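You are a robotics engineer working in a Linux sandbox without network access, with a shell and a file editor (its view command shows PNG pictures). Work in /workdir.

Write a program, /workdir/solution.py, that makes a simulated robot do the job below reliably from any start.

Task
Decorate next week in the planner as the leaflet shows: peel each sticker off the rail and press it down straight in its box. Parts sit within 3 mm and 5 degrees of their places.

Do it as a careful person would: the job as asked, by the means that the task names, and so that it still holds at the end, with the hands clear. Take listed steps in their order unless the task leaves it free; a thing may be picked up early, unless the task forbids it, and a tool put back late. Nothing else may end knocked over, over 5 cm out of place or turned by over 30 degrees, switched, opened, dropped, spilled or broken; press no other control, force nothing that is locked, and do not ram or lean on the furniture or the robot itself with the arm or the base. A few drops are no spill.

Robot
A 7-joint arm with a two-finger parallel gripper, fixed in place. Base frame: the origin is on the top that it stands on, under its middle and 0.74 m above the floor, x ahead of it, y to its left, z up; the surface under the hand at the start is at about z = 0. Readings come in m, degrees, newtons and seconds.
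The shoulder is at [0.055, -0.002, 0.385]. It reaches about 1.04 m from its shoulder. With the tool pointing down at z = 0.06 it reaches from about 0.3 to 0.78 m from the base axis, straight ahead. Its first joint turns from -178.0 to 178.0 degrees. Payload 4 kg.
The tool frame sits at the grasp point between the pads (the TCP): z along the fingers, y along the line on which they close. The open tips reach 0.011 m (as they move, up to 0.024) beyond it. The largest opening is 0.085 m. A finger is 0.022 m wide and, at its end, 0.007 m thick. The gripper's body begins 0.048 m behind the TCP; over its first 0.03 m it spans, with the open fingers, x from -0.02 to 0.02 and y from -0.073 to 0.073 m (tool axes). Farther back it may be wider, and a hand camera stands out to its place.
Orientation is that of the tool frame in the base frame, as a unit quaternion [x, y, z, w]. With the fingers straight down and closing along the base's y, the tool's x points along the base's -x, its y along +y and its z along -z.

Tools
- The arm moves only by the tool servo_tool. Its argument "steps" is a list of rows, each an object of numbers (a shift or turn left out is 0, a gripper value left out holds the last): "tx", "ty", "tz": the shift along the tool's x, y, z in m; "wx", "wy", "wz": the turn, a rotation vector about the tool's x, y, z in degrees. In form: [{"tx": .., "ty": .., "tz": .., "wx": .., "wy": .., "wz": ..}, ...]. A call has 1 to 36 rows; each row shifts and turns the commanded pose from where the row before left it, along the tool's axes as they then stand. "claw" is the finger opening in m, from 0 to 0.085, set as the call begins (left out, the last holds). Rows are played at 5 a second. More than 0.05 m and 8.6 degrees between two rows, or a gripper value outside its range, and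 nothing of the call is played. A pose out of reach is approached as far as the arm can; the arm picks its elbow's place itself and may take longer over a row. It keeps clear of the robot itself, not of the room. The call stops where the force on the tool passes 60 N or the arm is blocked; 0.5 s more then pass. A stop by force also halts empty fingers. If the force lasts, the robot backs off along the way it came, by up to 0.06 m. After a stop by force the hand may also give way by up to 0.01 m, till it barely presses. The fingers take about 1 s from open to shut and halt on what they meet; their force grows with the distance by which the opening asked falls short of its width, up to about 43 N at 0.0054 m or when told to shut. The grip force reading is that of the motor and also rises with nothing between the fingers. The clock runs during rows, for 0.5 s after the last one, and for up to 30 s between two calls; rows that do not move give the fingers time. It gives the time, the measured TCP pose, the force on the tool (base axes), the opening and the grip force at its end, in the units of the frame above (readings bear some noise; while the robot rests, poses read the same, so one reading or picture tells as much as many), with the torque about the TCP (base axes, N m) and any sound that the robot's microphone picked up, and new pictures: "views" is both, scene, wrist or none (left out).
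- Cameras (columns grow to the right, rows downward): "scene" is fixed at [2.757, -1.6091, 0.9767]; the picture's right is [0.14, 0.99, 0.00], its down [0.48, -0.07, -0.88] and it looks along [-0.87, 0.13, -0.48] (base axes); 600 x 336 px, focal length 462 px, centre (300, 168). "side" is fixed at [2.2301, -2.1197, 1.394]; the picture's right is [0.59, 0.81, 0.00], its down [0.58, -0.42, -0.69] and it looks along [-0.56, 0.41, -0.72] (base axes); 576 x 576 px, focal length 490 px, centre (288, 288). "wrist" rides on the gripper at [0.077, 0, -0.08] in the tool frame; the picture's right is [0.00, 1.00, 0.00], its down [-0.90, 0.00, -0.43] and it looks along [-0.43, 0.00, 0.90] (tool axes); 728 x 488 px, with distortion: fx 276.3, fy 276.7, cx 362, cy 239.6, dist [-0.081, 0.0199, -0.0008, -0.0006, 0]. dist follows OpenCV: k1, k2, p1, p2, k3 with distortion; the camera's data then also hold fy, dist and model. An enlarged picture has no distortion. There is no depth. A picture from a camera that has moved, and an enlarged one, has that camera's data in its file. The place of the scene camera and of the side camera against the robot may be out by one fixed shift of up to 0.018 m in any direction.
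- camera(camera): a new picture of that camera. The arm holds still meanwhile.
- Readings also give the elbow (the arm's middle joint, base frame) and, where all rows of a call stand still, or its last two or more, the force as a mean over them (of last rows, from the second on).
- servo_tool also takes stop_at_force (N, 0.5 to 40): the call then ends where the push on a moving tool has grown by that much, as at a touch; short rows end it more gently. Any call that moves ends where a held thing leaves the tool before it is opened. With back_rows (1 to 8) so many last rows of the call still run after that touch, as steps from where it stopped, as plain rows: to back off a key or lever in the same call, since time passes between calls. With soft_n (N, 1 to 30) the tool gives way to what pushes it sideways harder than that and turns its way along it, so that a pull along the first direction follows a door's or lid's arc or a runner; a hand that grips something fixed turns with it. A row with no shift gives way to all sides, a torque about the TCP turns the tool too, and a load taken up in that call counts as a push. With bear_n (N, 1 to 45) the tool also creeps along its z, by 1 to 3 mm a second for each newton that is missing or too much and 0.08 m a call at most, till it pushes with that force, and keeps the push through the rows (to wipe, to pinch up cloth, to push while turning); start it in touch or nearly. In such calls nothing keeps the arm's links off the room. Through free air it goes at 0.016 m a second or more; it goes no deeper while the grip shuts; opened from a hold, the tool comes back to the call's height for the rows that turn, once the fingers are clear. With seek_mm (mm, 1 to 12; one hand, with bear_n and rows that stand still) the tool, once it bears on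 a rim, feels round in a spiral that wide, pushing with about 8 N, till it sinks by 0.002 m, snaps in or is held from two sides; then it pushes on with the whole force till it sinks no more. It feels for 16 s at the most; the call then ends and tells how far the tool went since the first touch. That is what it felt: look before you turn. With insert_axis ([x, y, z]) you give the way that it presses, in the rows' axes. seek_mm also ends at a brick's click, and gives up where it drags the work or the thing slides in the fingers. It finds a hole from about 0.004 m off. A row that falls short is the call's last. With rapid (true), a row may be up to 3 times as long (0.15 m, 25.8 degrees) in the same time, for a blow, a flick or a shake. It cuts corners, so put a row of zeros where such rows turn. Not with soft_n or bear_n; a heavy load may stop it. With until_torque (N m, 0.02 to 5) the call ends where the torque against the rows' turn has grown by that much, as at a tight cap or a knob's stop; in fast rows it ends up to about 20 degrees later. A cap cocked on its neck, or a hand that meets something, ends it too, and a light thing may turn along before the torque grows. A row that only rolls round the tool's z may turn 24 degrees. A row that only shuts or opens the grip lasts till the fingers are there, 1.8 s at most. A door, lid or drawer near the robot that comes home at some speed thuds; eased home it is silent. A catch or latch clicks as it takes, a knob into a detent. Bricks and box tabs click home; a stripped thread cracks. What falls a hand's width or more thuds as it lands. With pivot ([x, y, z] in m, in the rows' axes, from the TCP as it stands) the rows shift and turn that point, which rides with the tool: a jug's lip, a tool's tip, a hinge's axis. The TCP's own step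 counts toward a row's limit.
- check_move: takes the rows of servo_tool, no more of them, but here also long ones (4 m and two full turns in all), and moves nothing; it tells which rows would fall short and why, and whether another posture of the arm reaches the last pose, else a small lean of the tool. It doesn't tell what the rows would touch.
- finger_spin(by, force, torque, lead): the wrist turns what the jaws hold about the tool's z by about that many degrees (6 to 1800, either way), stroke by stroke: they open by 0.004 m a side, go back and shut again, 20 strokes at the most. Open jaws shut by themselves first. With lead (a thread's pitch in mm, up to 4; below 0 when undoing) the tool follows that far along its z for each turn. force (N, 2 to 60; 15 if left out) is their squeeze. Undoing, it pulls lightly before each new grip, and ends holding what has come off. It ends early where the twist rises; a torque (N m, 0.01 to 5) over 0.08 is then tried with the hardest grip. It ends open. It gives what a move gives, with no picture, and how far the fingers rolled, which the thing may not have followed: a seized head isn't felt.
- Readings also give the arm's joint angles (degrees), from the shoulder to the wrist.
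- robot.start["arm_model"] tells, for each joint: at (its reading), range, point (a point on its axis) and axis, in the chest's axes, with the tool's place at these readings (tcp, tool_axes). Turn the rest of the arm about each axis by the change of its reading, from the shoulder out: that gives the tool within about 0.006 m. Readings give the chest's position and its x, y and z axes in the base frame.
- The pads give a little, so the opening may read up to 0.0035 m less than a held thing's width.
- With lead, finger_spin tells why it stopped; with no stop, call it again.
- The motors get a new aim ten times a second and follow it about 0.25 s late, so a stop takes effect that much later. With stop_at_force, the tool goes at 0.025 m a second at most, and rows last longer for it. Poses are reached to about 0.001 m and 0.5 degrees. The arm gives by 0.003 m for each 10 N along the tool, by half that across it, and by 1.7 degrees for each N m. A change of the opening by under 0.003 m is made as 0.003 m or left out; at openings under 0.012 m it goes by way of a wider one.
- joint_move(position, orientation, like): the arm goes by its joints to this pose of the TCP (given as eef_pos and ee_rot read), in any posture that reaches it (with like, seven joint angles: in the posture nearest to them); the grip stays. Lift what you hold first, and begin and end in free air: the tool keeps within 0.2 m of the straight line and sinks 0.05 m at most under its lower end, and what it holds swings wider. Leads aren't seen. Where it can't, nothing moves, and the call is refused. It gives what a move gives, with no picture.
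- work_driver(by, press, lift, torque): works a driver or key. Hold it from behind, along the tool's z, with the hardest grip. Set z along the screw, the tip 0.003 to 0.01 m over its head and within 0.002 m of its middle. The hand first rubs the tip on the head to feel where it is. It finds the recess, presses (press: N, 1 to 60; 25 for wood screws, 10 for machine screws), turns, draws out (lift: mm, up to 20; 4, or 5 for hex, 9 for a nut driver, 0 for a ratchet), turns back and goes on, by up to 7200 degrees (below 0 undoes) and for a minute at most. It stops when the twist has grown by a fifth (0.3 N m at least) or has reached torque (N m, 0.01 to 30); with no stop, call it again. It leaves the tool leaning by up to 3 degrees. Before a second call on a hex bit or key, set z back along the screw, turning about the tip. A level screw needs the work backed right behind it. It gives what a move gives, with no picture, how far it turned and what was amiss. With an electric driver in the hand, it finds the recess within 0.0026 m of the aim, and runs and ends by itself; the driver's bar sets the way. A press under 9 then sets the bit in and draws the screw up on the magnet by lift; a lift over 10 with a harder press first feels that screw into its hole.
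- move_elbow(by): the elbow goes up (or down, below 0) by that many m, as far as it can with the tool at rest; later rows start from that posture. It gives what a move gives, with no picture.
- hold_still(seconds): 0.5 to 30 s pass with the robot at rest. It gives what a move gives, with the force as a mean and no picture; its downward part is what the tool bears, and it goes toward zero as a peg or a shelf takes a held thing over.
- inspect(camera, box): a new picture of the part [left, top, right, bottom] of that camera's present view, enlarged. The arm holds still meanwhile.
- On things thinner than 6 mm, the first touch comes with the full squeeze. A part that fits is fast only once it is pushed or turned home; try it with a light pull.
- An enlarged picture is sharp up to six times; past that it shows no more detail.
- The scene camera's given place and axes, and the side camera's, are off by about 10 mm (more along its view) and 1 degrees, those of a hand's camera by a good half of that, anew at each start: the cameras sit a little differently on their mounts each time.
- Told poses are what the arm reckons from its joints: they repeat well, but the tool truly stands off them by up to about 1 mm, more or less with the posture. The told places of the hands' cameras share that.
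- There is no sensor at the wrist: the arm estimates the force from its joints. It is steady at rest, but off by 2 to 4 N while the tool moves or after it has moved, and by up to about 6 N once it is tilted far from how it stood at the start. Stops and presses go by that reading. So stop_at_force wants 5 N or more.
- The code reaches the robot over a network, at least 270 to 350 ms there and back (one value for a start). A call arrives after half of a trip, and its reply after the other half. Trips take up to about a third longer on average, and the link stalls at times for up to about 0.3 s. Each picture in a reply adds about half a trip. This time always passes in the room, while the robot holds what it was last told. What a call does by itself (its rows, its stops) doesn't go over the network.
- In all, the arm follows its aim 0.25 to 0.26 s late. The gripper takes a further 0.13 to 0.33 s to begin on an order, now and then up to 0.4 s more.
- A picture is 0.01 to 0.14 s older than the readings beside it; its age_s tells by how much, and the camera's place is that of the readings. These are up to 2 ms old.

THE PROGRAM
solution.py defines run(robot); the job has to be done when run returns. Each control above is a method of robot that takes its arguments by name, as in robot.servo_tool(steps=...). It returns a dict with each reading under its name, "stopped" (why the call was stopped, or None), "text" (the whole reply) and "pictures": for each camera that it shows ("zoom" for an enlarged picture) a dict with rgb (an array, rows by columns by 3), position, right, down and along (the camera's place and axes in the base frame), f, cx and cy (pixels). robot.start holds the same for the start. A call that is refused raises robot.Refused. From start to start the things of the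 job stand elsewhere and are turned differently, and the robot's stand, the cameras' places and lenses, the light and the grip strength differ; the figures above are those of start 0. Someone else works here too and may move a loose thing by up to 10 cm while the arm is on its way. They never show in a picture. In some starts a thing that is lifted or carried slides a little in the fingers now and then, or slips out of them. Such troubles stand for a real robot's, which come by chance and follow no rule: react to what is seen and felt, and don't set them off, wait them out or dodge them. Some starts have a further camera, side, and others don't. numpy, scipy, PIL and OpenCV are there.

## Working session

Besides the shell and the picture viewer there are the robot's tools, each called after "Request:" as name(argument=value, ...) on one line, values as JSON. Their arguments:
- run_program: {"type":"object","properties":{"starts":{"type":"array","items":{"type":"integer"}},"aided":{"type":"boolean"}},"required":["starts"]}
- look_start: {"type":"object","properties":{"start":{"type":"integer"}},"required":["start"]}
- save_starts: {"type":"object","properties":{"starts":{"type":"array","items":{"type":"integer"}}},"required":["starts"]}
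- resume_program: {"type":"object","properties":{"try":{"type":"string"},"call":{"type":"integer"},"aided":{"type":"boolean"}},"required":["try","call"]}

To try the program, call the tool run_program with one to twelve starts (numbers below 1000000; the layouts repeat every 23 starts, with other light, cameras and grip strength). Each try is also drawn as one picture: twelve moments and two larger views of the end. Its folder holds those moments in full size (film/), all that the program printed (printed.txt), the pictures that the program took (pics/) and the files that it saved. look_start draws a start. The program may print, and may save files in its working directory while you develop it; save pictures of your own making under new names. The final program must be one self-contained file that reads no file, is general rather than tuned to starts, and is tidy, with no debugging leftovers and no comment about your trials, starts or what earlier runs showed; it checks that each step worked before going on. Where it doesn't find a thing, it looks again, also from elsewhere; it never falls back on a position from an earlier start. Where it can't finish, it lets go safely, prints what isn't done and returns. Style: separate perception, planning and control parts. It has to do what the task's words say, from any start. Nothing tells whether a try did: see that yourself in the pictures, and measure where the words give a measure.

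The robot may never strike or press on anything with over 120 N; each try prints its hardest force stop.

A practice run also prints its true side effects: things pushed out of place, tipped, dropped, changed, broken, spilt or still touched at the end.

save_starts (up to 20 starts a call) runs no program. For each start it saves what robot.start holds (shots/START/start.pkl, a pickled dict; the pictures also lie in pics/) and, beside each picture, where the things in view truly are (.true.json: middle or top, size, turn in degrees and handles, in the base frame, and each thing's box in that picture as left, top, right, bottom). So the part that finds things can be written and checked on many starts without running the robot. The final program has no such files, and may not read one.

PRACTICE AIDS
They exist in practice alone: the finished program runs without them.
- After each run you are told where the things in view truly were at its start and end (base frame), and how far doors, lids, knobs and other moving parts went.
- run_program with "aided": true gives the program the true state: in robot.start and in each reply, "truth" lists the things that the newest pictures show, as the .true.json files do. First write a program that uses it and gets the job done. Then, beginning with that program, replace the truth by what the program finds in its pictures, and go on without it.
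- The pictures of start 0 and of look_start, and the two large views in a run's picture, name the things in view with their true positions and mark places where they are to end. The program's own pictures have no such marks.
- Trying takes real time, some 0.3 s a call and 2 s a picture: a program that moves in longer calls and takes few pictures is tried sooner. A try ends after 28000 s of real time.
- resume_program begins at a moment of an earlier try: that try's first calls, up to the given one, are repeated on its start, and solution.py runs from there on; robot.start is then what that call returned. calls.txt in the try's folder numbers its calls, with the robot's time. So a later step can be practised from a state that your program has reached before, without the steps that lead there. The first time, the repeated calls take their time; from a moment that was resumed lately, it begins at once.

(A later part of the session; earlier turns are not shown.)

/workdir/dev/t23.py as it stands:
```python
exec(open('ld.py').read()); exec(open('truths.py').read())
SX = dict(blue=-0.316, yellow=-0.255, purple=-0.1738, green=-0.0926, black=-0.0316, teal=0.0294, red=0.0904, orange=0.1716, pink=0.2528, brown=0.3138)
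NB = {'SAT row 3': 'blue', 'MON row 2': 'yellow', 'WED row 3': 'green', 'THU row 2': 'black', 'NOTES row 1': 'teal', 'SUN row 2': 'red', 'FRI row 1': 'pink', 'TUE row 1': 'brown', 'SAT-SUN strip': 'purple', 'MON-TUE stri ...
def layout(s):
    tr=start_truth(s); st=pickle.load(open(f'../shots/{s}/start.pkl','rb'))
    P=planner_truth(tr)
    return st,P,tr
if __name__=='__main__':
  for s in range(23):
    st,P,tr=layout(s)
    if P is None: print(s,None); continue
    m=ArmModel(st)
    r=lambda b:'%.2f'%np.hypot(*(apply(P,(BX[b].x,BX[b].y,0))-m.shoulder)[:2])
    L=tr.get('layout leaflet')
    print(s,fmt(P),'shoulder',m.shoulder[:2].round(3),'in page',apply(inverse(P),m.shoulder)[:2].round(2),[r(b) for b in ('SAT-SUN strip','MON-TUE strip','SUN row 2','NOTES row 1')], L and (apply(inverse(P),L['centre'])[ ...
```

```bash
cd /workdir; cat src/c_view.py src/d_search.py
```

```text
# ======================================================================================================
# Perception
# ======================================================================================================

class Mount:
    """How the wrist camera truly sits against its told place."""

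    def __init__(self):
        self.values = np.zeros(6)

    @property
    def error(self):
        return nudge(self.values)


class View:
    """A picture that can be read at points in space."""

    def __init__(self, picture, mount=None, tool=None, opening=0.0):
        self.rgb = np.asarray(picture["rgb"], np.float32)
        u, _, vt = np.linalg.svd(np.column_stack([picture["right"], picture["down"], picture["along"]]))
        self.told = frame(u @ vt, picture["position"])
        self.focal = np.array([picture["f"], picture.get("fy", picture["f"])], float)
        self.centre = np.array([picture["cx"], picture["cy"]], float)
        self.distortion = np.array(picture.get("dist", np.zeros(5)), float)
        self.mount = mount or Mount()
        self.tool = tool
        self.clear = self._clear_of_gripper(opening)

    @property
    def pose(self):
        return self.told @ self.mount.error

    def pixels(self, points):
        local = apply(inverse(self.pose), points)
        depth = np.maximum(local[..., 2], 1e-3)
        x, y = np.clip(local[..., 0] / depth, -4, 4), np.clip(local[..., 1] / depth, -4, 4)
        k1, k2, p1, p2, k3 = self.distortion
        r2 = x * x + y * y
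        gain = 1 + r2 * (k1 + r2 * (k2 + r2 * k3))
        bent = np.stack([x * gain + 2 * p1 * x * y + p2 * (r2 + 2 * x * x),
                         y * gain + p1 * (r2 + 2 * y * y) + 2 * p2 * x * y], -1)
        return np.where(local[..., 2:] > 1e-3, bent * self.focal + self.centre, -1e4)

    def read(self, points):
        """Colours at a 2D array of points, and whether the picture shows each point."""
        uv = self.pixels(points).astype(np.float32)
        return (cv2.remap(self.rgb, uv, None, cv2.INTER_LINEAR, borderMode=cv2.BORDER_REPLICATE),
                cv2.remap(self.clear, uv, None, cv2.INTER_NEAREST) > 0)

    def pixel_size(self, points):
        return np.linalg.norm(np.asarray(points) - self.pose[:3, 3], axis=-1) / self.focal[0]

    def slant_pixel_size(self, points):
        """How far a pixel stretches over a level surface at these points."""
        rays = np.asarray(points) - self.pose[:3, 3]
        return self.pixel_size(points) * np.linalg.norm(rays, axis=-1) / np.abs(rays[..., 2])

    def _clear_of_gripper(self, opening):
        """The gripper hides what its pads may cover, and what looks black where the rest of it may be."""
        def widened(mask, share):
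            size = 2 * round(self.focal[0] * share) + 1
            return cv2.dilate(mask.astype(np.uint8), np.ones((size, size), np.uint8))

        def outline(blocks):
            mask = np.zeros(self.rgb.shape[:2], np.uint8)
            for block in blocks:
                cv2.fillConvexPoly(mask, cv2.convexHull(np.round(self.pixels(apply(self.tool, block))).astype(np.int32)), 1)
            return widened(mask, 0.015 if self.mount.values.any() else 0.05)

        hidden = np.zeros(self.rgb.shape[:2], np.uint8)
        if self.tool is not None:
            blocks = gripper_blocks(opening)
            black = cv2.blur(self.rgb, (3, 3)).max(-1) < 0.36 * np.percentile(self.rgb, 97)
            hidden = outline(blocks[:2]) | outline(blocks) & widened(black, 0.007)
        hidden[:2], hidden[-2:], hidden[:, :2], hidden[:, -2:] = 1, 1, 1, 1
        return 1 - hidden


def tone(rgb, pitch=None):
    """Log brightness and two log colour ratios: a change of light or colour cast only adds to them."""
    r, g, b = np.moveaxis(np.log(np.asarray(rgb, np.float32) + 12), -1, 0)
    return np.stack([(r + g + b) / 7.5, r - g, b - (r + g) / 2], -1)


def ink(rgb, pitch):
    """How much darker each pixel is than the paper around it, up to the darkness of a printed line."""
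    grey = rgb.mean(-1)
    size = 2 * round(0.004 / pitch) + 1
    paper = cv2.morphologyEx(grey, cv2.MORPH_CLOSE, np.ones((size, size), np.uint8))
    return cv2.GaussianBlur(np.minimum(1 - grey / (paper + 1), 0.35), (0, 0), 1.0)[..., None]


def whiteness(rgb, pitch):
    return np.log(rgb.min(-1, keepdims=True) + 12)


class Pattern:
    """The expected look of a flat thing, to be searched for in a view."""

    HIDDEN = -1.0  # the score of a place of which the view shows too little

    def __init__(self, rgb, mask, pitch, describe):
        self.pitch, self.describe = pitch, describe
        self.features = describe(rgb.astype(np.float32), pitch)
        self.mask = mask.astype(np.float32)
        self.half = (np.array(mask.shape[::-1]) - 1) / 2 * pitch

    def scores(self, rgb, shown, least_share):
        """Normalised correlation at every offset, over the pixels that the view shows."""
        def slide(a, b):
            return cv2.matchTemplate(a, b, cv2.TM_CCORR)

        shown = shown.astype(np.float32)
        count = np.maximum(slide(shown, self.mask), 1)
        product = power = own_power = 0
        for seen, own in zip(np.moveaxis(self.describe(rgb, self.pitch), -1, 0), np.moveaxis(self.features, -1, 0)):
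            seen, own = seen - seen.mean(), own - own.mean()
            seen_sum, own_sum = slide(seen * shown, self.mask), slide(shown, own * self.mask)
            product = product + slide(seen * shown, own * self.mask) - seen_sum * own_sum / count
            power = power + slide(seen * seen * shown, self.mask) - seen_sum ** 2 / count
            own_power = own_power + slide(shown, own * own * self.mask) - own_sum ** 2 / count
        share = count / self.mask.sum()
        score = product / np.sqrt(np.maximum(power, 0.1 * own_power).clip(1e-6) * own_power.clip(1e-6))
        return np.where(share >= least_share, score * share ** 0.2, self.HIDDEN)

    def find(self, view, planes, reach, least_share=0.5):
        """The best (score, frame) within a reach (x, y) of the origins of the given planes."""
        grid = plane_grid(self.half[0] + reach[0], self.half[1] + reach[1], self.pitch)
        best = (self.HIDDEN, planes[0])
        for plane in planes:
            scores = self.scores(*view.read(apply(plane, grid)), least_share)
            row, column = np.unravel_index(np.argmax(scores), scores.shape)
            if scores[row, column] > best[0]:
                x, y = column - (scores.shape[1] - 1) / 2, (scores.shape[0] - 1) / 2 - row
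                best = (float(scores[row, column]), plane @ shift(x * self.pitch, y * self.pitch))
        return best


def turned(pose, yaws):
    return [pose @ turn("z", yaw) for yaw in yaws]


class Print:
    """The printed lines of the planner's pages."""

    PITCH, HALF = 0.0001, (0.2, 0.12)
    PAPER, LINE, BAND = (220, 220, 220), (105, 110, 120), (85, 100, 150)

    def __init__(self):
        columns, rows = (2 * round(half / self.PITCH) + 1 for half in self.HALF)
        sheet = np.full((rows, columns, 3), self.PAPER, np.uint8)
        for box in BOXES:
            w, h = box.outline
            cv2.rectangle(sheet, self._pixel(box.x - w, box.y + h), self._pixel(box.x + w, box.y - h), self.LINE, 4)
            if box.size == TALL:
                cv2.rectangle(sheet, self._pixel(box.x - w, box.y + h + 0.0023),
                              self._pixel(box.x + w, box.y + h + 0.0007), self.BAND, -1)
        self.levels = [sheet]
        for _ in range(5):
            self.levels.append(cv2.pyrDown(self.levels[-1]))

    def _pixel(self, x, y):
        return round((x + self.HALF[0]) / self.PITCH), round((self.HALF[1] - y) / self.PITCH)

    def read(self, points, blur):
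        """Colours at a 2D array of page points, as blurred as pixels of that size show them."""
        index = int(np.clip(round(np.log2(blur / self.PITCH)), 0, len(self.levels) - 1))
        uv = (points[..., :2] * (1, -1) + self.HALF) / (self.PITCH * 2 ** index)
        return cv2.remap(self.levels[index], uv.astype(np.float32), None, cv2.INTER_LINEAR,
                         borderMode=cv2.BORDER_REPLICATE).astype(np.float32)


PRINT = Print()


def on_pages(points):
    x, y = np.abs(points[..., 0]), np.abs(points[..., 1])
    return (x > SPIRAL_HALF_WIDTH) & (x < PAGES_HALF[0]) & (y < PAGES_HALF[1])


def covered(points, boxes, margin):
    hidden = np.zeros(points.shape[:-1], bool)
    for box in boxes:
        hidden |= box.covers(points, margin)
    return hidden


def mat_pattern(pitch, half_size, filled=()):
    """White pages on a green mat, but for the boxes that hold a sticker and the mat's front edge."""
    grid = plane_grid(*half_size, pitch)
    rgb = np.where(on_pages(grid)[..., None], (200, 203, 206), (50, 85, 75))
    mask = ~covered(grid, filled, 0.005) & (grid[..., 1] > -PAGES_HALF[1] - 0.009)
    return Pattern(cv2.GaussianBlur(rgb.astype(np.float32), (0, 0), 0.8), mask, pitch, tone)


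def everything(points):
    return np.ones(points.shape[:-1], bool)


def grid_pattern(filled, pitch=0.0015, part=everything):
    """The boxes of the pages, but for those that hold a sticker; part(points) tells what of them to go by."""
    grid = plane_grid(PAGES_HALF[0], PAGES_HALF[1], pitch)
    x, y = np.abs(grid[..., 0]), grid[..., 1]
    mask = (x > 0.022) & (x < 0.18) & (y > -0.108) & (y < 0.092) & part(grid)
    return Pattern(PRINT.read(grid, pitch), mask & ~covered(grid, filled, 0.003), pitch, ink)


@dataclass
class LineMarks:
    """Where a view shows printed lines: rays from the camera, and the lines that they should meet."""
    told: np.ndarray
    rays: np.ndarray
    points: np.ndarray
    normals: np.ndarray
    spread: np.ndarray

    def misses(self, page, mount_error):
        camera = inverse(page) @ self.told @ mount_error
        directions = self.rays @ camera[:3, :3].T
        hits = camera[:3, 3] - directions * (camera[2, 3] / directions[:, 2])[:, None]
        return ((hits - self.points) * self.normals).sum(1)

    def both_ways(self):
        """How many marks there are on the scarcer of the two line directions."""
        upright = int((np.abs(self.normals[:, 0]) > 0.5).sum())
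        return min(upright, len(self.normals) - upright)


def line_probes():
    """Middles and normals of short pieces of the boxes' left, right and upper lines."""
    probes = set()
    for box in BOXES:
        w, h = box.outline
        for side, share in itertools.product((-1, 1), (-0.45, 0.45)):
            x = np.clip(box.x + side * (w + 0.00085), 0.005 - PAGES_HALF[0], PAGES_HALF[0] - 0.005)
            probes.add((round(x, 5), round(box.y + share * h, 4), 1, 0))
        for x in np.arange(-w + 0.01, w, 0.0195):
            probes.add((round(box.x + x, 4), round(box.y + h, 4), 0, 1))
            if box.size != TALL:
                probes.add((round(box.x + x, 4), round(box.y - h, 4), 0, 1))
    probes = np.array(sorted(probes))
    zeros = np.zeros((len(probes), 1))
    return np.hstack([probes[:, :2], zeros]), np.hstack([probes[:, 2:], zeros])


def mark_lines(view, page, filled, reach):
    """Find each printed line within a reach of where the page's frame puts it."""
    step, half_width = 0.0002, 18
    points, normals = line_probes()
    slack = round(reach / step)
    across = np.arange(-half_width - slack, half_width + slack + 1) * step
    tangents = normals[:, [1, 0, 2]]
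    spots = (points[:, None, None] + normals[:, None, None] * across[None, None, :, None]
             + tangents[:, None, None] * np.linspace(-0.006, 0.006, 9)[None, :, None, None])
    flat = spots.reshape(-1, len(across), 3)
    colours, shown = view.read(apply(page, flat))
    shown = (shown & ~covered(flat, filled, 0.0003)).reshape(len(points), -1).all(1)
    profiles = np.log(colours.mean(-1) + 5).reshape(spots.shape[:3]).mean(1)
    slope = np.linspace(-1, 1, 2 * half_width + 1)
    slope /= np.linalg.norm(slope)

    def detrend(rows):
        rows = rows - rows.mean(-1, keepdims=True)
        return rows - (rows @ slope)[..., None] * slope

    kept, offsets, spread = [], [], []
    for i in np.flatnonzero(shown):
        pixel = 0.001 / np.linalg.norm(np.subtract(*view.pixels(apply(page, [points[i], points[i] + 0.001 * normals[i]]))))
        own = PRINT.read(spots[i, 4:5], pixel * 0.7).mean(-1)
        own = detrend(np.log(cv2.GaussianBlur(own, (0, 0), 0.4 * pixel / step)[0, slack:len(across) - slack] + 5))
        windows = detrend(np.lib.stride_tricks.sliding_window_view(profiles[i], len(own)))
        gains = windows @ own / (own @ own)
        scores = gains * np.linalg.norm(own) / (np.linalg.norm(windows, axis=1) + 1e-6)
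        k = int(np.argmax(np.where((gains > 0.3) & (gains < 2.5), scores * np.minimum(gains, 1), -1)))
        if 0 < k < len(scores) - 1 and scores[k] > 0.8 and 0.3 < gains[k] < 2.5:
            kept.append(i)
            offsets.append((peak_of(gains, k) - slack) * step)
            spread.append(0.0001 + 0.15 * pixel)
    found = apply(inverse(view.pose) @ page, points[kept] + normals[kept] * np.array(offsets)[:, None])
    return LineMarks(view.told, found, points[kept], normals[kept], np.array(spread))


def peak_of(values, index):
    """The place, finer than one sample, of the peak at or beside an index."""
    index = int(np.clip(index - 1 + np.argmax(values[index - 1:index + 2]), 1, len(values) - 2))
    before, middle, after = values[index - 1:index + 2]
    return index + float(np.clip((after - before) / (2 * max(2 * middle - before - after, 1e-9)), -1, 1))


def fit_page(view, page, filled, reaches=(0.004, 0.0015)):
    """The page's frame as this view shows it and the marks used, or (None, None) with too few lines."""
    marks = None
    for reach in reaches:
        marks = mark_lines(view, page, filled, reach)
        if marks.both_ways() < 2 or len(marks.rays) < 6:
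            return None, None

        def misfit(values):
            misses = marks.misses(page @ nudge(values), view.mount.error) / marks.spread
            return np.r_[misses, values[2:5] / (0.001, 0.003, 0.003)]

        fit = least_squares(misfit, np.zeros(6), loss="soft_l1", x_scale=0.001)
        page = page @ nudge(fit.x)
    return (page, marks) if np.median(np.abs(fit.fun[:-3])) < 2 else (None, None)
```

```bash
cd /workdir; cat src/e_find.py; cat dev/fake.py
```

```text
def guess_planner(view, around, reach):
    """(score, frame) of the likeliest planner on its mat; the frame may be half a turn out."""
    planes = turned(shift(*around, PAGE_HEIGHT), range(0, 180, 6))
    return mat_pattern(0.012, (MAT_HALF_LENGTH - 0.03, PAGES_HALF[1] - 0.01)).find(view, planes, (reach, reach), 0.4)


def find_planner(view, guess, filled, reach=0.05, yaws=range(-6, 7)):
    """The planner's frame near a guess, with the marks that show it, or (None, None)."""
    score, page = grid_pattern(filled).find(view, turned(guess, yaws), (reach, reach), 0.2)
    return fit_page(view, page, filled) if score > 0.55 else (None, None)


def spot_planner(view, around, filled):
    """The planner's frame wherever a view from above shows it, or None."""
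    _, guess = guess_planner(view, around, 0.36)
    return find_planner(view, guess, filled, 0.05, [*range(-8, 9), *range(172, 189)])[0]


def track_planner(view, page, filled):
    """The planner's frame as a near view shows it, or None unless it lies about where it did."""
    def sharp(points):
        points = apply(page, points)
        return view.read(points)[1] & (view.slant_pixel_size(points) < 0.0014)

    _, rough = mat_pattern(0.004, np.add(PAGES_HALF, (0.05, 0.024)), filled).find(view, [page], (0.11, 0.11), 0.1)
    score, near = grid_pattern(filled, 0.001, sharp).find(view, turned(page, range(-3, 4)), (0.016, 0.016), 0.5)
    if score < 0.45 or apart(rough, page)[0] > 0.025:
        return None
    fitted, _ = fit_page(view, near, filled, (0.002, 0.0015))
    return near if fitted is None and score > 0.7 else fitted


def calibrate(all_marks, page):
    """The mount's error and the planner's frame that best explain several views, and the misfit in metres."""
    def unpack(values):
        own = [nudge(part) for part in values[10:].reshape(-1, 6)]
        return nudge(values[:6]), level(*values[6:10]), own

    def misfit(values):
        error, planner, own = unpack(values)
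        misses = [marks.misses(planner @ drift, error) / marks.spread for marks, drift in zip(all_marks, own)]
        drifts = values[10:].reshape(-1, 6) / ([0.0004] * 3 + [0.001] * 3)
        priors = [values[:6] / ([0.005] * 3 + [0.01] * 3), [(values[8] - PAGE_HEIGHT) / 0.0006], drifts.ravel()]
        return np.concatenate(misses + priors)

    start = np.r_[np.zeros(6), page[:2, 3], PAGE_HEIGHT, yaw_of(page), np.zeros(6 * len(all_marks))]
    scale = np.where(np.arange(len(start)) == 9, 0.1, 0.001)
    fit = least_squares(misfit, least_squares(misfit, start, x_scale=scale).x, x_scale=scale, loss="soft_l1")
    return fit.x[:6], unpack(fit.x)[1], float(np.abs(fit.x[10:].reshape(-1, 6)[:, :3]).max())


def learn_mount(mount, views, page):
    """Set the mount's error from views of the empty pages; return the planner's frame, or None if they disagree.
    Each round reads the views better than the one before."""
    for rounds_done in range(3):
        all_marks = [marks for view in views if (marks := find_planner(view, page, [])[1])]
        if len(all_marks) < 3:
            break
        mount.values, page, misfit = calibrate(all_marks, page)
        if rounds_done and len(all_marks) > 3 and misfit < 0.002:
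            return page
    mount.values = np.zeros(6)
    return None


LOOK_PITCH, LOOK_WHITE = 0.00025, 200.0
LEAST_SIGHT, SIGHT_FOR_TURN = 40e-6, 220e-6  # areas of a sticker that tell its place, and its turn too


def read_face(view, place, size, white):
    """A sticker's face in the view, scaled so that the given white reads as LOOK_WHITE."""
    rgb, shown = view.read(apply(place, plane_grid(size[0] / 2, size[1] / 2, LOOK_PITCH)))
    return rgb * (LOOK_WHITE / white), bool(shown.all())


def rail_pattern(pitch, part):
    """The rail's white bar against the darker things around it; part(x, y) tells what of it to go by."""
    grid = plane_grid(RAIL_HALF_LENGTH + 0.03, RAIL_DEPTH / 2 + 0.015, pitch)
    bar = (np.abs(grid[..., :2]) < (RAIL_HALF_LENGTH, RAIL_DEPTH / 2)).all(-1, keepdims=True)
    rgb = np.where(bar, (210, 210, 210), (130, 130, 130)).astype(np.float32)
    return Pattern(cv2.GaussianBlur(rgb, (0, 0), 0.8), part(np.abs(grid[..., 0]), grid[..., 1]), pitch, whiteness)


def find_rail(view, guess):
    """The rail's frame near a guess, or None unless the view shows both of its ends."""
    stages = [(0.004, lambda x, y: x >= 0, range(-20, 21), (0.13, 0.12), 0.6, 0.35),  # the whole bar
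              (0.001, lambda x, y: y > 0.011, np.arange(-2, 2.1, 0.2), (0.002, 0.012), 0.4, 0.6),  # its far edge
              (0.001, lambda x, y: (y > 0.011) & (x > RAIL_HALF_LENGTH - 0.03), [0], (0.08, 0.001), 0.8, 0.6)]  # its far corners
    middle = guess @ shift(0, RAIL_DEPTH / 2)
    for pitch, part, yaws, reach, least_share, least_score in stages:
        score, middle = rail_pattern(pitch, part).find(view, turned(middle, yaws), reach, least_share)
        if score < least_score:
            return None
    return middle @ shift(0, -RAIL_DEPTH / 2)


def rail_white(view, place):
    """The colour of the bare rail behind a sticker."""
    rgb, _ = view.read(apply(place @ shift(0, 0.030), plane_grid(0.015, 0.001, 0.001)))
    return np.maximum(np.median(rgb, (0, 1)), 1)


def fit_outline(view, guess, size, reach):
    """The frame near a guess at which a rectangle of this size lies best on colour edges."""
    def best(planes, reach, pitch):
        w, h = round(size[0] / 2 / pitch), round(size[1] / 2 / pitch)
        upright, across = np.zeros((2, 2 * h + 1, 2 * w + 1), np.float32)
        upright[:, [0, -1]], across[[0, -1]] = 1, 1
        grid, found = plane_grid(size[0] / 2 + reach, size[1] / 2 + reach, pitch), []
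        for plane in planes:
            rgb, shown = view.read(apply(plane, grid))
            rise, run = (np.sqrt(np.linalg.norm(part, axis=-1)) * shown
                         for part in np.gradient(cv2.GaussianBlur(tone(rgb), (0, 0), 1.0), axis=(0, 1)))
            scores = (cv2.matchTemplate(run.astype(np.float32), upright, cv2.TM_CCORR)
                      + cv2.matchTemplate(rise.astype(np.float32), across, cv2.TM_CCORR))
            row, column = np.unravel_index(np.argmax(scores), scores.shape)
            x, y = column - (scores.shape[1] - 1) / 2, (scores.shape[0] - 1) / 2 - row
            found.append((scores[row, column], plane @ shift(x * pitch, y * pitch)))
        return max(found, key=lambda item: item[0])[1]

    rough = best(turned(guess, np.arange(-6, 6.1, 1.5)), reach, 0.0005)
    return best(turned(rough, np.arange(-1.2, 1.3, 0.3)), 0.001, 0.0002)


def find_stickers(view, rail):
    """The stickers on the part of the rail that the view shows."""
    strip = plane_grid(RAIL_HALF_LENGTH - 0.005, 0.002, 0.001)
    xs = strip[0, :, 0]
    front, front_shown = view.read(apply(rail @ shift(0, 0.010), strip))
    back, back_shown = view.read(apply(rail @ shift(0, RAIL_DEPTH - 0.006), strip))
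    shown = (front_shown & back_shown & view.read(apply(rail @ shift(0, -0.022), strip))[1]).all(0)
    bare = cv2.blur(tone(back), (15, 5)).mean(0)
    taken = (np.linalg.norm(tone(front) - bare, axis=-1).mean(0) > 0.14) & shown
    taken = cv2.morphologyEx(np.pad(taken, 9).astype(np.uint8), cv2.MORPH_CLOSE, np.ones(9, np.uint8)).ravel()
    stickers = []
    for first, last in np.flatnonzero(np.diff(taken)).reshape(-1, 2) - 8:
        size = min((TALL, WIDE), key=lambda size: abs(size[0] - (last - first) * 0.001))
        if abs(size[0] - (last - first) * 0.001) > 0.009 or not shown[max(first - 3, 0):last + 3].all():
            continue
        place = fit_outline(view, rail @ shift(xs[first:last].mean(), 0.003), size, 0.006)
        look, whole = read_face(view, place, size, rail_white(view, place))
        if whole:
            stickers.append(Sticker(size, inverse(rail) @ place, look))
    return stickers


def likeness(a, b):
    """How well the designs of two faces agree, from -1 to 1, allowing for a small shift."""
    a, b = (cv2.GaussianBlur(tone(look), (0, 0), 4) for look in (a, b))
    return float(cv2.matchTemplate(a, b[14:-14, 14:-14], cv2.TM_CCOEFF_NORMED).max())


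def find_on_rail(view, rail, sticker):
    """The sticker's frame and face near its known place on the rail, or (None, None)."""
    place = fit_outline(view, rail @ sticker.place, sticker.size, 0.006)
    look, whole = read_face(view, place, sticker.size, rail_white(view, place))
    return (place, look) if whole and likeness(look, sticker.look) > 0.35 else (None, None)


class Face:
    """A sticker on white paper, to be read like a view at points of its own frame."""

    def __init__(self, sticker, blur):
        rgb = np.pad(sticker.look, ((24, 24), (24, 24), (0, 0)), constant_values=LOOK_WHITE)
        self.rgb = cv2.GaussianBlur(rgb.astype(np.float32), (0, 0), blur / LOOK_PITCH)

    def read(self, points):
        uv = (points[..., :2] * (1, -1) / LOOK_PITCH + (np.array(self.rgb.shape[1::-1]) - 1) / 2).astype(np.float32)
        return cv2.remap(self.rgb, uv, None, cv2.INTER_LINEAR, borderMode=cv2.BORDER_REPLICATE), np.ones(uv.shape[:2], bool)


def match_face(view, place, sticker, part, searches):
    """Find a sticker near a place, going by part(points) of that place as far as the view shows it, in searches
    of (pitch, yaws, reach). Return the score, its frame against the place, and the area of it that is in sight."""
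    score, offset = Pattern.HIDDEN, np.eye(4)
    for pitch, yaws, reach in searches:
        grid = plane_grid(*(np.divide(sticker.size, 2) + 0.004), pitch)
        rgb, shown = view.read(apply(place, grid))
        mask = shown & part(grid)
        area = (mask & inside(grid, sticker.size)).sum() * pitch ** 2
        if area < LEAST_SIGHT:
            return Pattern.HIDDEN, np.eye(4), area
        face = Face(sticker, 0.5 * max(view.pixel_size(place[:3, 3]), pitch))
        planes = turned(inverse(offset), yaws if area > SIGHT_FOR_TURN else [0])
        score, place_on_face = Pattern(rgb, mask, pitch, tone).find(face, planes, (reach, reach))
        offset = inverse(place_on_face)
    return score, offset, area


def is_on_rail(view, place, sticker):
    """Whether what the fingers leave in sight of a sticker agrees with its sitting at this place."""
    def over_white(points):
        return inside(points, sticker.size) | (points[..., 1] > 0)

    score, _, area = match_face(view, place, sticker, over_white, [(0.001, [0], 0.003)])
    return score > 0.4 or area < SIGHT_FOR_TURN


def offset_in_box(view, page, sticker, filled, part):
    """The frame of a sticker on the page against its box, going by part(points) of the box; None if it is not there.
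    A sticker that the gripper hides is taken to lie true."""
    def in_question(points):
        return part(points) & ~covered(apply(sticker.box.place, points), set(filled) - {sticker.box}, 0.002)

    searches = (0.001, range(-12, 13, 2), 0.012), (LOOK_PITCH, np.arange(-2, 2.1, 0.4), 0.0015)
    score, offset, _ = match_face(view, page @ sticker.box.place, sticker, in_question, searches)
    return offset if score > 0.5 or score == Pattern.HIDDEN else None


def colour_gap(a, b):
    """How unlike two faces are in colour and in coarse design."""
    def coarse(look):
        return tone(cv2.resize(look[8:-8, 8:-8], (3, 3), interpolation=cv2.INTER_AREA))

    return float(np.linalg.norm(coarse(a) - coarse(b), axis=-1).mean())


def leaflet_pattern(pitch):
    """The pictured planner's mauve cover around its two white pages."""
    fine = plane_grid(0.205, 0.135, pitch)
    points = fine / LEAFLET_SCALE
    x, y = np.abs(points[..., 0]), np.abs(points[..., 1])
    rgb = np.full(fine.shape, (178, 178, 172), np.float32)
    rgb[(x < 0.1915) & (y < 0.12)] = (160, 122, 138)
    rgb[(x > 0.009) & (x < PAGES_HALF[0]) & (y < PAGES_HALF[1])] = (180, 186, 194)
    mask = (x < 0.022) | (x > 0.185) | (y > 0.107) | (points[..., 1] > 0.09)
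    return Pattern(cv2.GaussianBlur(rgb, (0, 0), 0.6), mask, pitch, tone)


def find_leaflet(view, rail):
    """The frame of the leaflet behind the rail, or None."""
    def leaning(foot, yaws, depths):
        return [foot @ turn("z", yaw) @ shift(0, depth) @ turn("x", LEAFLET_LEAN) for yaw in yaws for depth in depths]

    face = rail @ shift(0, LEAFLET_BEHIND_RAIL)
    stages = [(0.007, np.arange(-40, 41, 8), np.arange(-0.2, 0.23, 0.025), (0.3, 0.014)),
              (0.004, np.arange(-9, 10, 3), np.arange(-0.032, 0.033, 0.008), (0.024, 0.008)),
              (0.002, np.arange(-2, 3), np.arange(-0.008, 0.009, 0.004), (0.008, 0.004))]
    for pitch, yaws, depths, reach in stages:
        foot = level(*face[:2, 3], LEAFLET_MIDDLE_HEIGHT, yaw_of(face))
        score, face = leaflet_pattern(pitch).find(view, leaning(foot, yaws, depths), reach, 0.55)
    return face if score > 0.6 else None


def read_leaflet(view, face):
    """The faces that the leaflet shows, by box, or None if the view misses part of it."""
    face = face @ np.diag([LEAFLET_SCALE, LEAFLET_SCALE, 1, 1])
    looks = {}
    for box in BOXES:
        looks[box], whole = read_face(view, face @ box.place, box.size, LOOK_WHITE)
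        if not whole:
            return None
    insides = {box: cv2.GaussianBlur(look[16:-16, 16:-16], (0, 0), 4) for box, look in looks.items()}
    means = {box: inside.mean((0, 1)) for box, inside in insides.items()}
    usual = tone(np.median(list(means.values()), 0))
    empty = [box for box in BOXES if np.percentile(np.linalg.norm(tone(insides[box]) - usual, axis=-1), 70) < 0.165]
    if not empty:
        return None
    pictured = {}
    for box in BOXES:
        if box not in empty:
            nearest = sorted(empty, key=lambda other: np.hypot(other.x - box.x, other.y - box.y))[:3]
            pictured[box] = looks[box] * (LOOK_WHITE / np.mean([means[other] for other in nearest], 0))
    return pictured


def assign_boxes(stickers, pictured):
    """Give each sticker the box in which the leaflet shows it; return the boxes left without one."""
    def match(sticker, box):
        return likeness(sticker.look, pictured[box]) - colour_gap(sticker.look, pictured[box]) if sticker.size == box.size else -9.0

    boxes = list(pictured)
    matches = np.array([[match(sticker, box) for box in boxes] for sticker in stickers]).reshape(len(stickers), len(boxes))
    for sticker in stickers:
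        sticker.box = None
    for i, j in zip(*linear_sum_assignment(matches, maximize=True)):
        if matches[i, j] > 0.12:
            stickers[i].box = boxes[j]
    return [box for box in boxes if all(sticker.box != box for sticker in stickers)]
"""kinematic dry run of the whole job: python3 fake.py layouts..."""
exec(open('ld.py').read()); exec(open('truths.py').read()); exec(open('t23.py').read().split("if __name__")[0].split("\n",1)[1])
class Fake:
    class Refused(Exception): pass
    def __init__(s,st):
        s.start=st; s.m=ArmModel(st); s.q=np.array(st['joint angles'],float); s.cmd=s.m.tool; s.gap=0.085; s.held=False; s.t=0; s.job=None; s.mingap=1; s.maxstrain=0
    def rep(s,stopped=None):
        T=s.m.forward(s.q)[0]
        return {'eef_pos':T[:3,3].tolist(),'ee_rot':Rotation.from_matrix(T[:3,:3]).as_quat().tolist(),'joint angles':s.q.tolist(),'finger_gap':max(s.gap,0.0005*s.held),'stopped':stopped}
    def servo_tool(s,steps,claw=None,**k):
        assert 1<=len(steps)<=36
        if claw is not None: s.gap=claw
        for r in steps:
            v=np.array([r.get(k,0) for k in ('tx','ty','tz','wx','wy','wz')]); assert np.linalg.norm(v[:3])<=0.05 and np.linalg.norm(v[3:])<=8.6
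            s.cmd=s.cmd@nudge(np.r_[v[:3],np.radians(v[3:])]); q=s.m.solve(s.cmd,s.q); s.t+=0.2
            if q is not None: s.q=q; s.maxstrain=max(s.maxstrain,s.m.strain(q))
        s.t+=0.9
        return s.rep()
    def joint_move(s,position,orientation,like):
        s.t+=1+np.abs(np.array(like)-s.q).max()/40; s.q=np.array(like); s.cmd=s.m.forward(s.q)[0]; return s.rep()
def dry(n,P=None):
    st,P0,tr=layout(n)
    if P is None: P=P0
    if P is None: return 'no truth'
    R=P@RAIL_FROM_PLANNER; rb=Fake(st); job=Job(rb); out=[]; G=globals()
    S=lambda: [Sticker(BX[b].size,shift(SX[c],0.004 if BX[b].size==TALL else 0.0025),None,BX[b]) for b,c in sorted(NB.items(),key=lambda i:SX[i[1]]) if BX[b] not in job.filled]
    Hand.look=lambda s,*a: 'view'
    Hand.press=lambda s,g,give: s._follow(g,0.005)
    G.update(spot_planner=lambda *a:P, find_rail=lambda *a:R, find_planner=lambda *a:(P,'m'), learn_mount=lambda *a:P, find_leaflet=lambda *a:R,
      read_leaflet=lambda *a:{BX[b]:1 for b in NB}, find_stickers=lambda *a:S(), assign_boxes=lambda *a:[], find_on_rail=lambda v,r,s:(r@s.place,None), is_on_rail=lambda *a:True,
      track_planner=lambda *a:P, offset_in_box=lambda *a:np.eye(4), guess_planner=lambda *a:(1,P))
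    def peel(sticker,tried):
        rb.held=True; out.append(NB[sticker.box.name][:3])
        try: p=Job.peel(job,sticker,tried)
        except Trouble as e: rb.held=False; out[-1]+='!'+str(e)[-14:]; raise
        out[-1]+=' %s%d%s%s'%({0:'',90:'L',-90:'R'}[round(yaw_of(p.hold.strip))],p.hold.skew,'' if p.pick_tilt==35 else 'p%d'%p.pick_tilt,'' if p.lay_tilt in(68,64) else 'l%d'%p.lay_tilt); return p
    def lay(s,p,b): Job.lay(job,s,p,b); rb.held=False
    job.peel,job.lay=peel,lay
    t0=time.time()
    try: job.decorate()
    except Trouble as e: out.append('STOP '+str(e))
    return '%d/10 t%.0f cpu%.0f st%.1f '%(len(job.results),rb.t,time.time()-t0,rb.maxstrain)+', '.join(out)
if __name__=='__main__':
    _print=print; print=lambda *a:None
    for n in sys.argv[1:]: _print(n,dry(int(n)),flush=True)
```

```bash
cd /workdir; ls shots/393 shots/393/pics; ls runs | tail -30; cat dev/ld.py | head -40; cat dev/truths.py | head -30; ls runs/034_start393 2>/dev/null; cat runs/034_start393/calls.txt | head; cat runs/034_start393/log.txt
```

```text
shots/393:
pics
start.pkl

shots/393/pics:
000_scene.json
000_scene.png
000_scene.true.json
000_side.json
000_side.png
000_side.true.json
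000_wrist.json
000_wrist.png
000_wrist.true.json
032_start1
032_start16
032_start18
032_start22
032_start3
032_start39
032_start4
032_start6
033_start1
033_start16
033_start18
033_start22
033_start3
033_start39
033_start4
033_start6
034_start119
034_start167
034_start23009
034_start2317
034_start260
034_start393
034_start46020
034_start933
035_start1
036_start1
037_start1
038_start1
039_start1
040_start1
import glob,pickle,sys,os,time
for _f in sorted(glob.glob('/workdir/src/[a-y]_*.py')): exec(compile(open(_f).read(),_f,'exec'))
np.set_printoptions(precision=4, suppress=True, linewidth=170)
def loadv(path,mount=None,opening=0.0):
    d=pickle.load(open(path,'rb'))
    tool=frame(Rotation.from_quat(d['ee_rot']).as_matrix(),d['eef_pos'])
    v=View(d['pic'],mount,tool,d.get('gap',opening)); v.truth=d.get('truth'); return v
def show(ims,cols=3,w=600,name='a'):
    out=[]
    for im in ims:
        im=np.clip(im,0,255).astype(np.uint8)
        if im.ndim==2: im=np.dstack([im]*3)
        out.append(cv2.resize(im,(w,max(1,int(im.shape[0]*w/im.shape[1]))),interpolation=cv2.INTER_AREA if w<im.shape[1] else cv2.INTER_LINEAR))
    h=max(i.shape[0] for i in out); out=[cv2.copyMakeBorder(i,0,h-i.shape[0]+2,0,2,0) for i in out]
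    while len(out)%cols: out.append(out[0]*0)
    cv2.imwrite(f'/workdir/pics/{name}.png',np.vstack([np.hstack(out[i:i+cols]) for i in range(0,len(out),cols)])[:,:,::-1])
BX={b.name:b for b in BOXES}
def loadk(path):
    d=pickle.load(open(path,'rb')); d['pic']['rgb']=cv2.imdecode(d['pic']['rgb'],1)
    m=Mount(); m.values=d['mount']; v=View(d['pic'],m,d['tool'],d['opening'])
    if 'sticker' in d:
        s=d['sticker']; d['sticker']=Sticker(s['size'],s['place'],s['look'].astype(np.float32),BX.get(s['box']))
    if 'filled' in d: d['filled']=[BX[n] for n in d['filled']]
    return v,d
def fmt(T): return 'None' if T is None else '(%.1f %.1f %.1f | %.1f)' % (*(T[:3, 3] * 1000), yaw_of(T))
import json
_CAM=frame(np.column_stack([(0,1,0),(-0.9026,0,-0.4305),(-0.4305,0,0.9026)]),(0.077,0,-0.08))
def loadp(path,mount,opening=0.0):
    j=json.load(open(path+'.json')); j['rgb']=cv2.imread(path+'.png')[:,:,::-1]
    m=Mount(); m.values=mount
    v=View(j,m); return View(j,m,v.told@inverse(_CAM),opening)
def overlay(v,P,marks=None):
    im=v.rgb.copy(); im[v.clear==0]=im[v.clear==0]*0.6+np.array([90,0,0])
    if marks is not None:
        for p,n in zip(v.pixels(apply(P,marks.points)),marks.normals): cv2.circle(im,tuple(np.round(p).astype(int)),2,(0,200,0) if n[0] else (255,0,255),-1)
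    return im
import json
def start_truth(s):
    tr={}
    import glob
    for f in glob.glob(f'/workdir/shots/{s}/pics/*.true.json'):
        j=json.load(open(f)); j=j if isinstance(j,list) else j['things']
        for t in j: tr[t['name']]=t
    return tr
def planner_truth(tr):
    if 'open weekly planner' in tr:
        t=tr['open weekly planner']; return level(*t['centre'][:2],0.02,t['yaw'])
    if 'sticker board' in tr:
        t=tr['sticker board']; return level(*t['centre'][:2],0.02,t['yaw'])@shift(0,-0.042,0)
    SX=dict(blue=-0.316,yellow=-0.255,green=-0.0926,black=-0.0316,teal=0.0294,red=0.0904,pink=0.2528,brown=0.3138)
    for n,t in tr.items():
        if n.split()[0] in SX: return level(*t['centre'][:2],0.02,t['yaw'])@shift(-SX[n.split()[0]],-0.164,0)
calls.txt
film
film.png
log.txt
mycalls.txt
pics
printed.txt
solution.py
1 1.3 s servo_tool
2 3.6 s servo_tool
[0 0s] guess 0.91 (343.7 385.3 20.0 | 42.0)
[0 0s] guess 0.71 (327.8 404.1 20.0 | 48.0)
[0 0s] guess 0.90 (286.8 376.4 20.0 | 48.0)
[1 1s] STOP servo_tool stopped in row 2: the arm was blocked (arm near the robot's body); the commanded pose is n [-0.1, -0.2, 0.1]
[1 1s] TEXT servo_tool stops so far: 1
[1 1s] TROUBLE something is in the arm's way
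[2 4s] TEXT servo_tool stops so far: 1
[2 4s] end real 3
```

View /workdir/shots/393/pics/000_side.png

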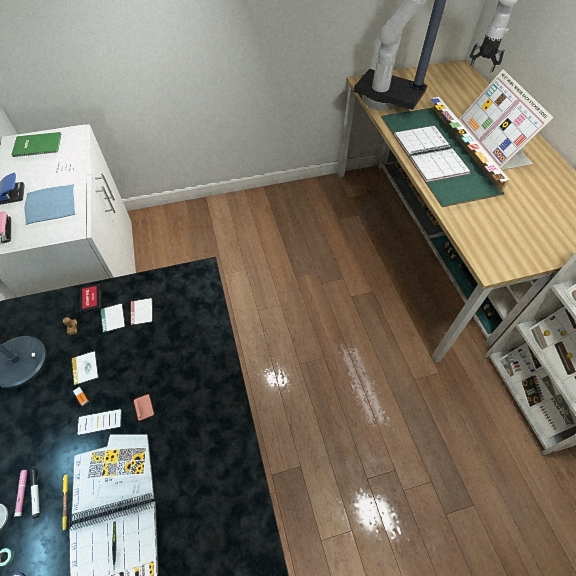

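View /workdir/runs/034_start393/film.png

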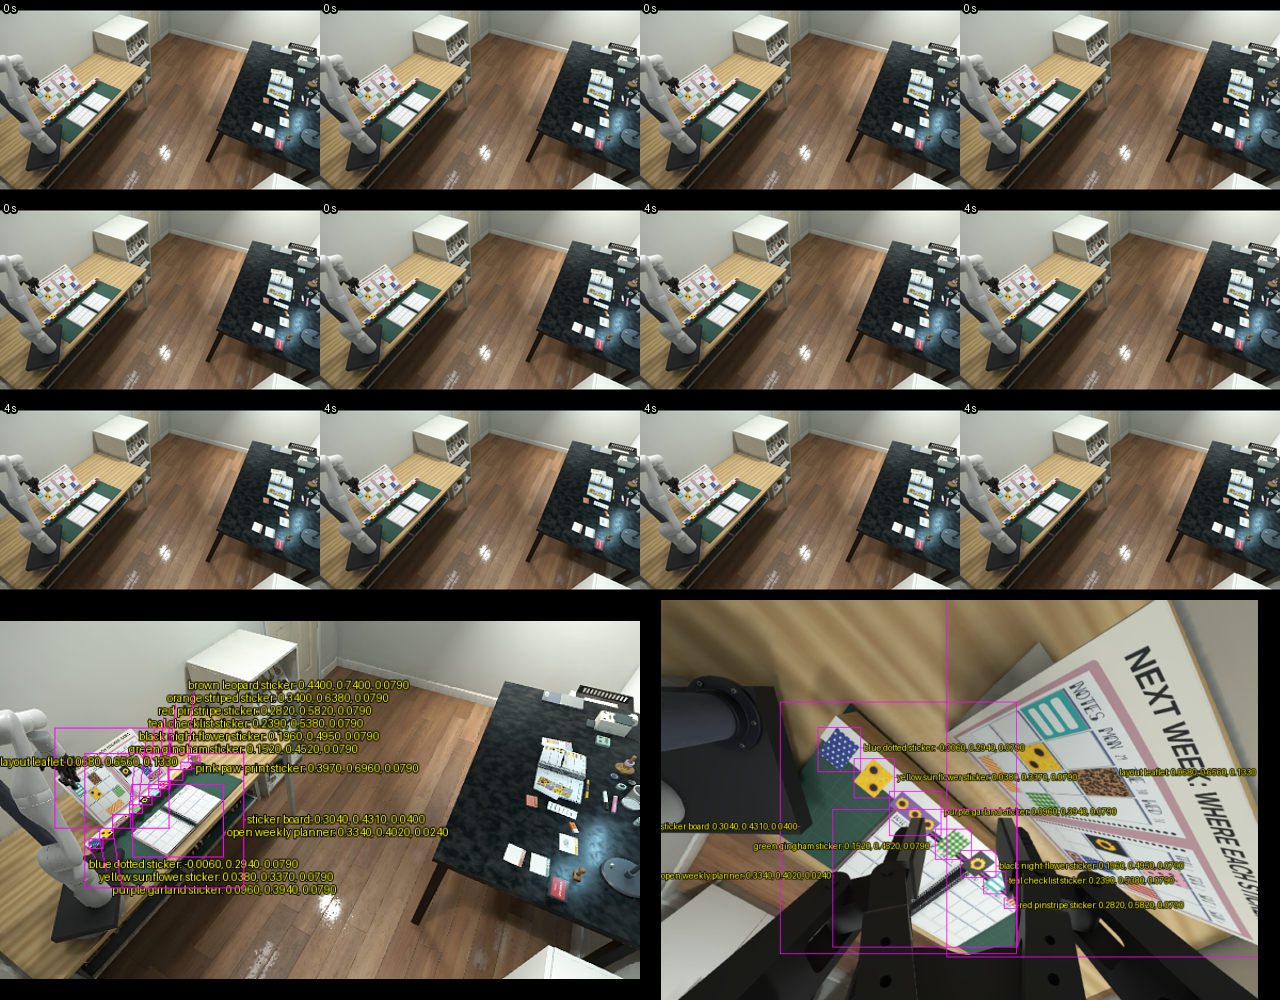

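```bash
cd /workdir; cat tmp/exp36.py; for r in 035 036 037 038 039 040; do echo == $r; grep -v "^\[.*TEXT" runs/${r}_start1/log.txt | cut -c1-170 | tail -12; done
```

```text
MODE = 'slowc'
def decorate(job):
    hand = job.hand
    def state(tag):
        hand.look(); t = [t for n, t in _S['truth'].items() if n.startswith('yellow')][0]
        log(tag, t['centre'], t['yaw'], 'tilt', t['tilt'], t['foot_top_z']); return t
    t = state('start')
    R = hand.pose[:3, :3]; place = level(*t['centre'][:2], 0.020, t['yaw'])
    def at(y, x=0): return dab_pose(R, apply(place, (x, y, 0)))
    def rep(tag, d): log('   ', tag, 'z %.1f' % ((hand.pose[2, 3] - d[2, 3]) * 1000), hand.reading['wrist_force'])
    if MODE == 'tap':
        d = at(-0.002)
        hand.move([shift(z=0.03) @ d], 0.02)
        hand._play([shift(z=-0.008) @ d] * 2); rep('tap', d)
    if MODE == 'slow':
        d = at(0, 0.0095)
        hand.move([shift(z=0.005) @ d], 0.02)
        hand.press([d], 0.006); rep('slow', d)
    if MODE == 'mid':
        d = at(0)
        hand.move([shift(z=0.012) @ d], 0.02)
        hand._play([shift(z=-0.0077) @ d] * 2); rep('mid', d)
    if MODE == 'farfirst':
        d = at(0.016)
        hand.move([shift(z=0.005) @ d], 0.02)
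        hand.press([d], 0.006); rep('far', d)
        hand.move([shift(z=0.02) @ d, shift(z=0.03) @ at(0)], 0.02); d = at(0)
        hand._play([shift(z=-0.0077) @ d] * 2); rep('mid', d)
    if MODE == 'low':
        d = at(0)
        hand.move([shift(z=0.005) @ d], 0.02)
        hand._play([shift(z=-0.005) @ d, shift(z=-0.0077) @ d]); rep('low', d)
    if MODE == 'slowc':
        d = at(0)
        hand.move([shift(z=0.005) @ d], 0.02)
        hand.press([d], 0.006); rep('slowc', d)
    hand._follow([d, shift(z=0.04) @ d], 0.02)
    state(MODE)
Job.decorate = decorate
Job.stand_clear = lambda j: 0
== 035
[9 262s] mid 8 [0.654, 0.392, 0.021] 179.0 tilt 8 [0.02, 0.023] planner [0.53, 0.402, 0.024] 180.0
[11 270s]    dab -0.002 0.008 z 2.4 [-5.6, -4.6, 14.5]
[13 272s] mid 8 long [0.654, 0.392, 0.021] 179.0 tilt 8 [0.02, 0.023] planner [0.531, 0.403, 0.024] -180.0
[15 276s]    dab -0.004 0.014 z 2.5 [-9.1, -8.2, 22.4]
[17 277s] mid 0.014 [0.654, 0.392, 0.021] 179.0 tilt 8 [0.02, 0.023] planner [0.531, 0.403, 0.024] -180.0
[19 282s]    dab -0.004 0.02 z 2.3 [-13.1, -8.2, 30.7]
[21 283s] mid 0.02 [0.654, 0.392, 0.021] 179.0 tilt 8 [0.02, 0.023] planner [0.531, 0.403, 0.024] -180.0
[23 288s]    dab -0.004 0.026 z 2.4 [-15.0, -10.2, 36.1]
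[25 290s] mid 0.026 [0.655, 0.392, 0.021] 179.0 tilt 8 [0.02, 0.023] planner [0.531, 0.403, 0.024] -180.0
[27 293s]    dab -0.016 0.008 z 1.3 [-4.6, -1.5, 9.0]
[29 295s] end [0.655, 0.393, 0.021] 179.0 tilt 8 [0.02, 0.023] planner [0.531, 0.403, 0.024] -180.0
[31 300s] end real 681
== 036
[1 228s] start [0.654, 0.392, 0.022] 179.0 tilt 8 [0.02, 0.025]
[3 232s]     tap z 0.7 [-2.2, -1.5, 10.6]
[5 233s] tap [0.654, 0.392, 0.02] 179.0 tilt 0 [0.02, 0.02]
[5 233s] end real 558
== 037
[1 228s] start [0.654, 0.392, 0.022] 179.0 tilt 8 [0.02, 0.025]
[3 232s]     slow z 2.0 [-5.4, -5.1, 10.9]
[5 234s] slow [0.654, 0.392, 0.022] 179.0 tilt 8 [0.02, 0.025]
[5 234s] end real 17
== 038
[1 228s] start [0.654, 0.392, 0.022] 179.0 tilt 8 [0.02, 0.025]
[3 232s]     mid z 0.7 [-3.1, -2.6, 10.3]
[5 234s] mid [0.654, 0.392, 0.02] 179.0 tilt 0 [0.02, 0.02]
[5 234s] end real 19
== 039
[1 228s] start [0.654, 0.392, 0.022] 179.0 tilt 8 [0.02, 0.025]
[3 232s]     low z 0.7 [-2.4, -1.3, 11.0]
[5 234s] low [0.654, 0.392, 0.02] 179.0 tilt 0 [0.02, 0.02]
[5 234s] end real 16
== 040
[1 228s] start [0.654, 0.392, 0.022] 179.0 tilt 8 [0.02, 0.025]
[3 232s]     slowc z 0.7 [-2.9, -1.4, 9.8]
[5 234s] slowc [0.654, 0.392, 0.02] 179.0 tilt 0 [0.02, 0.02]
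[5 234s] end real 15
```

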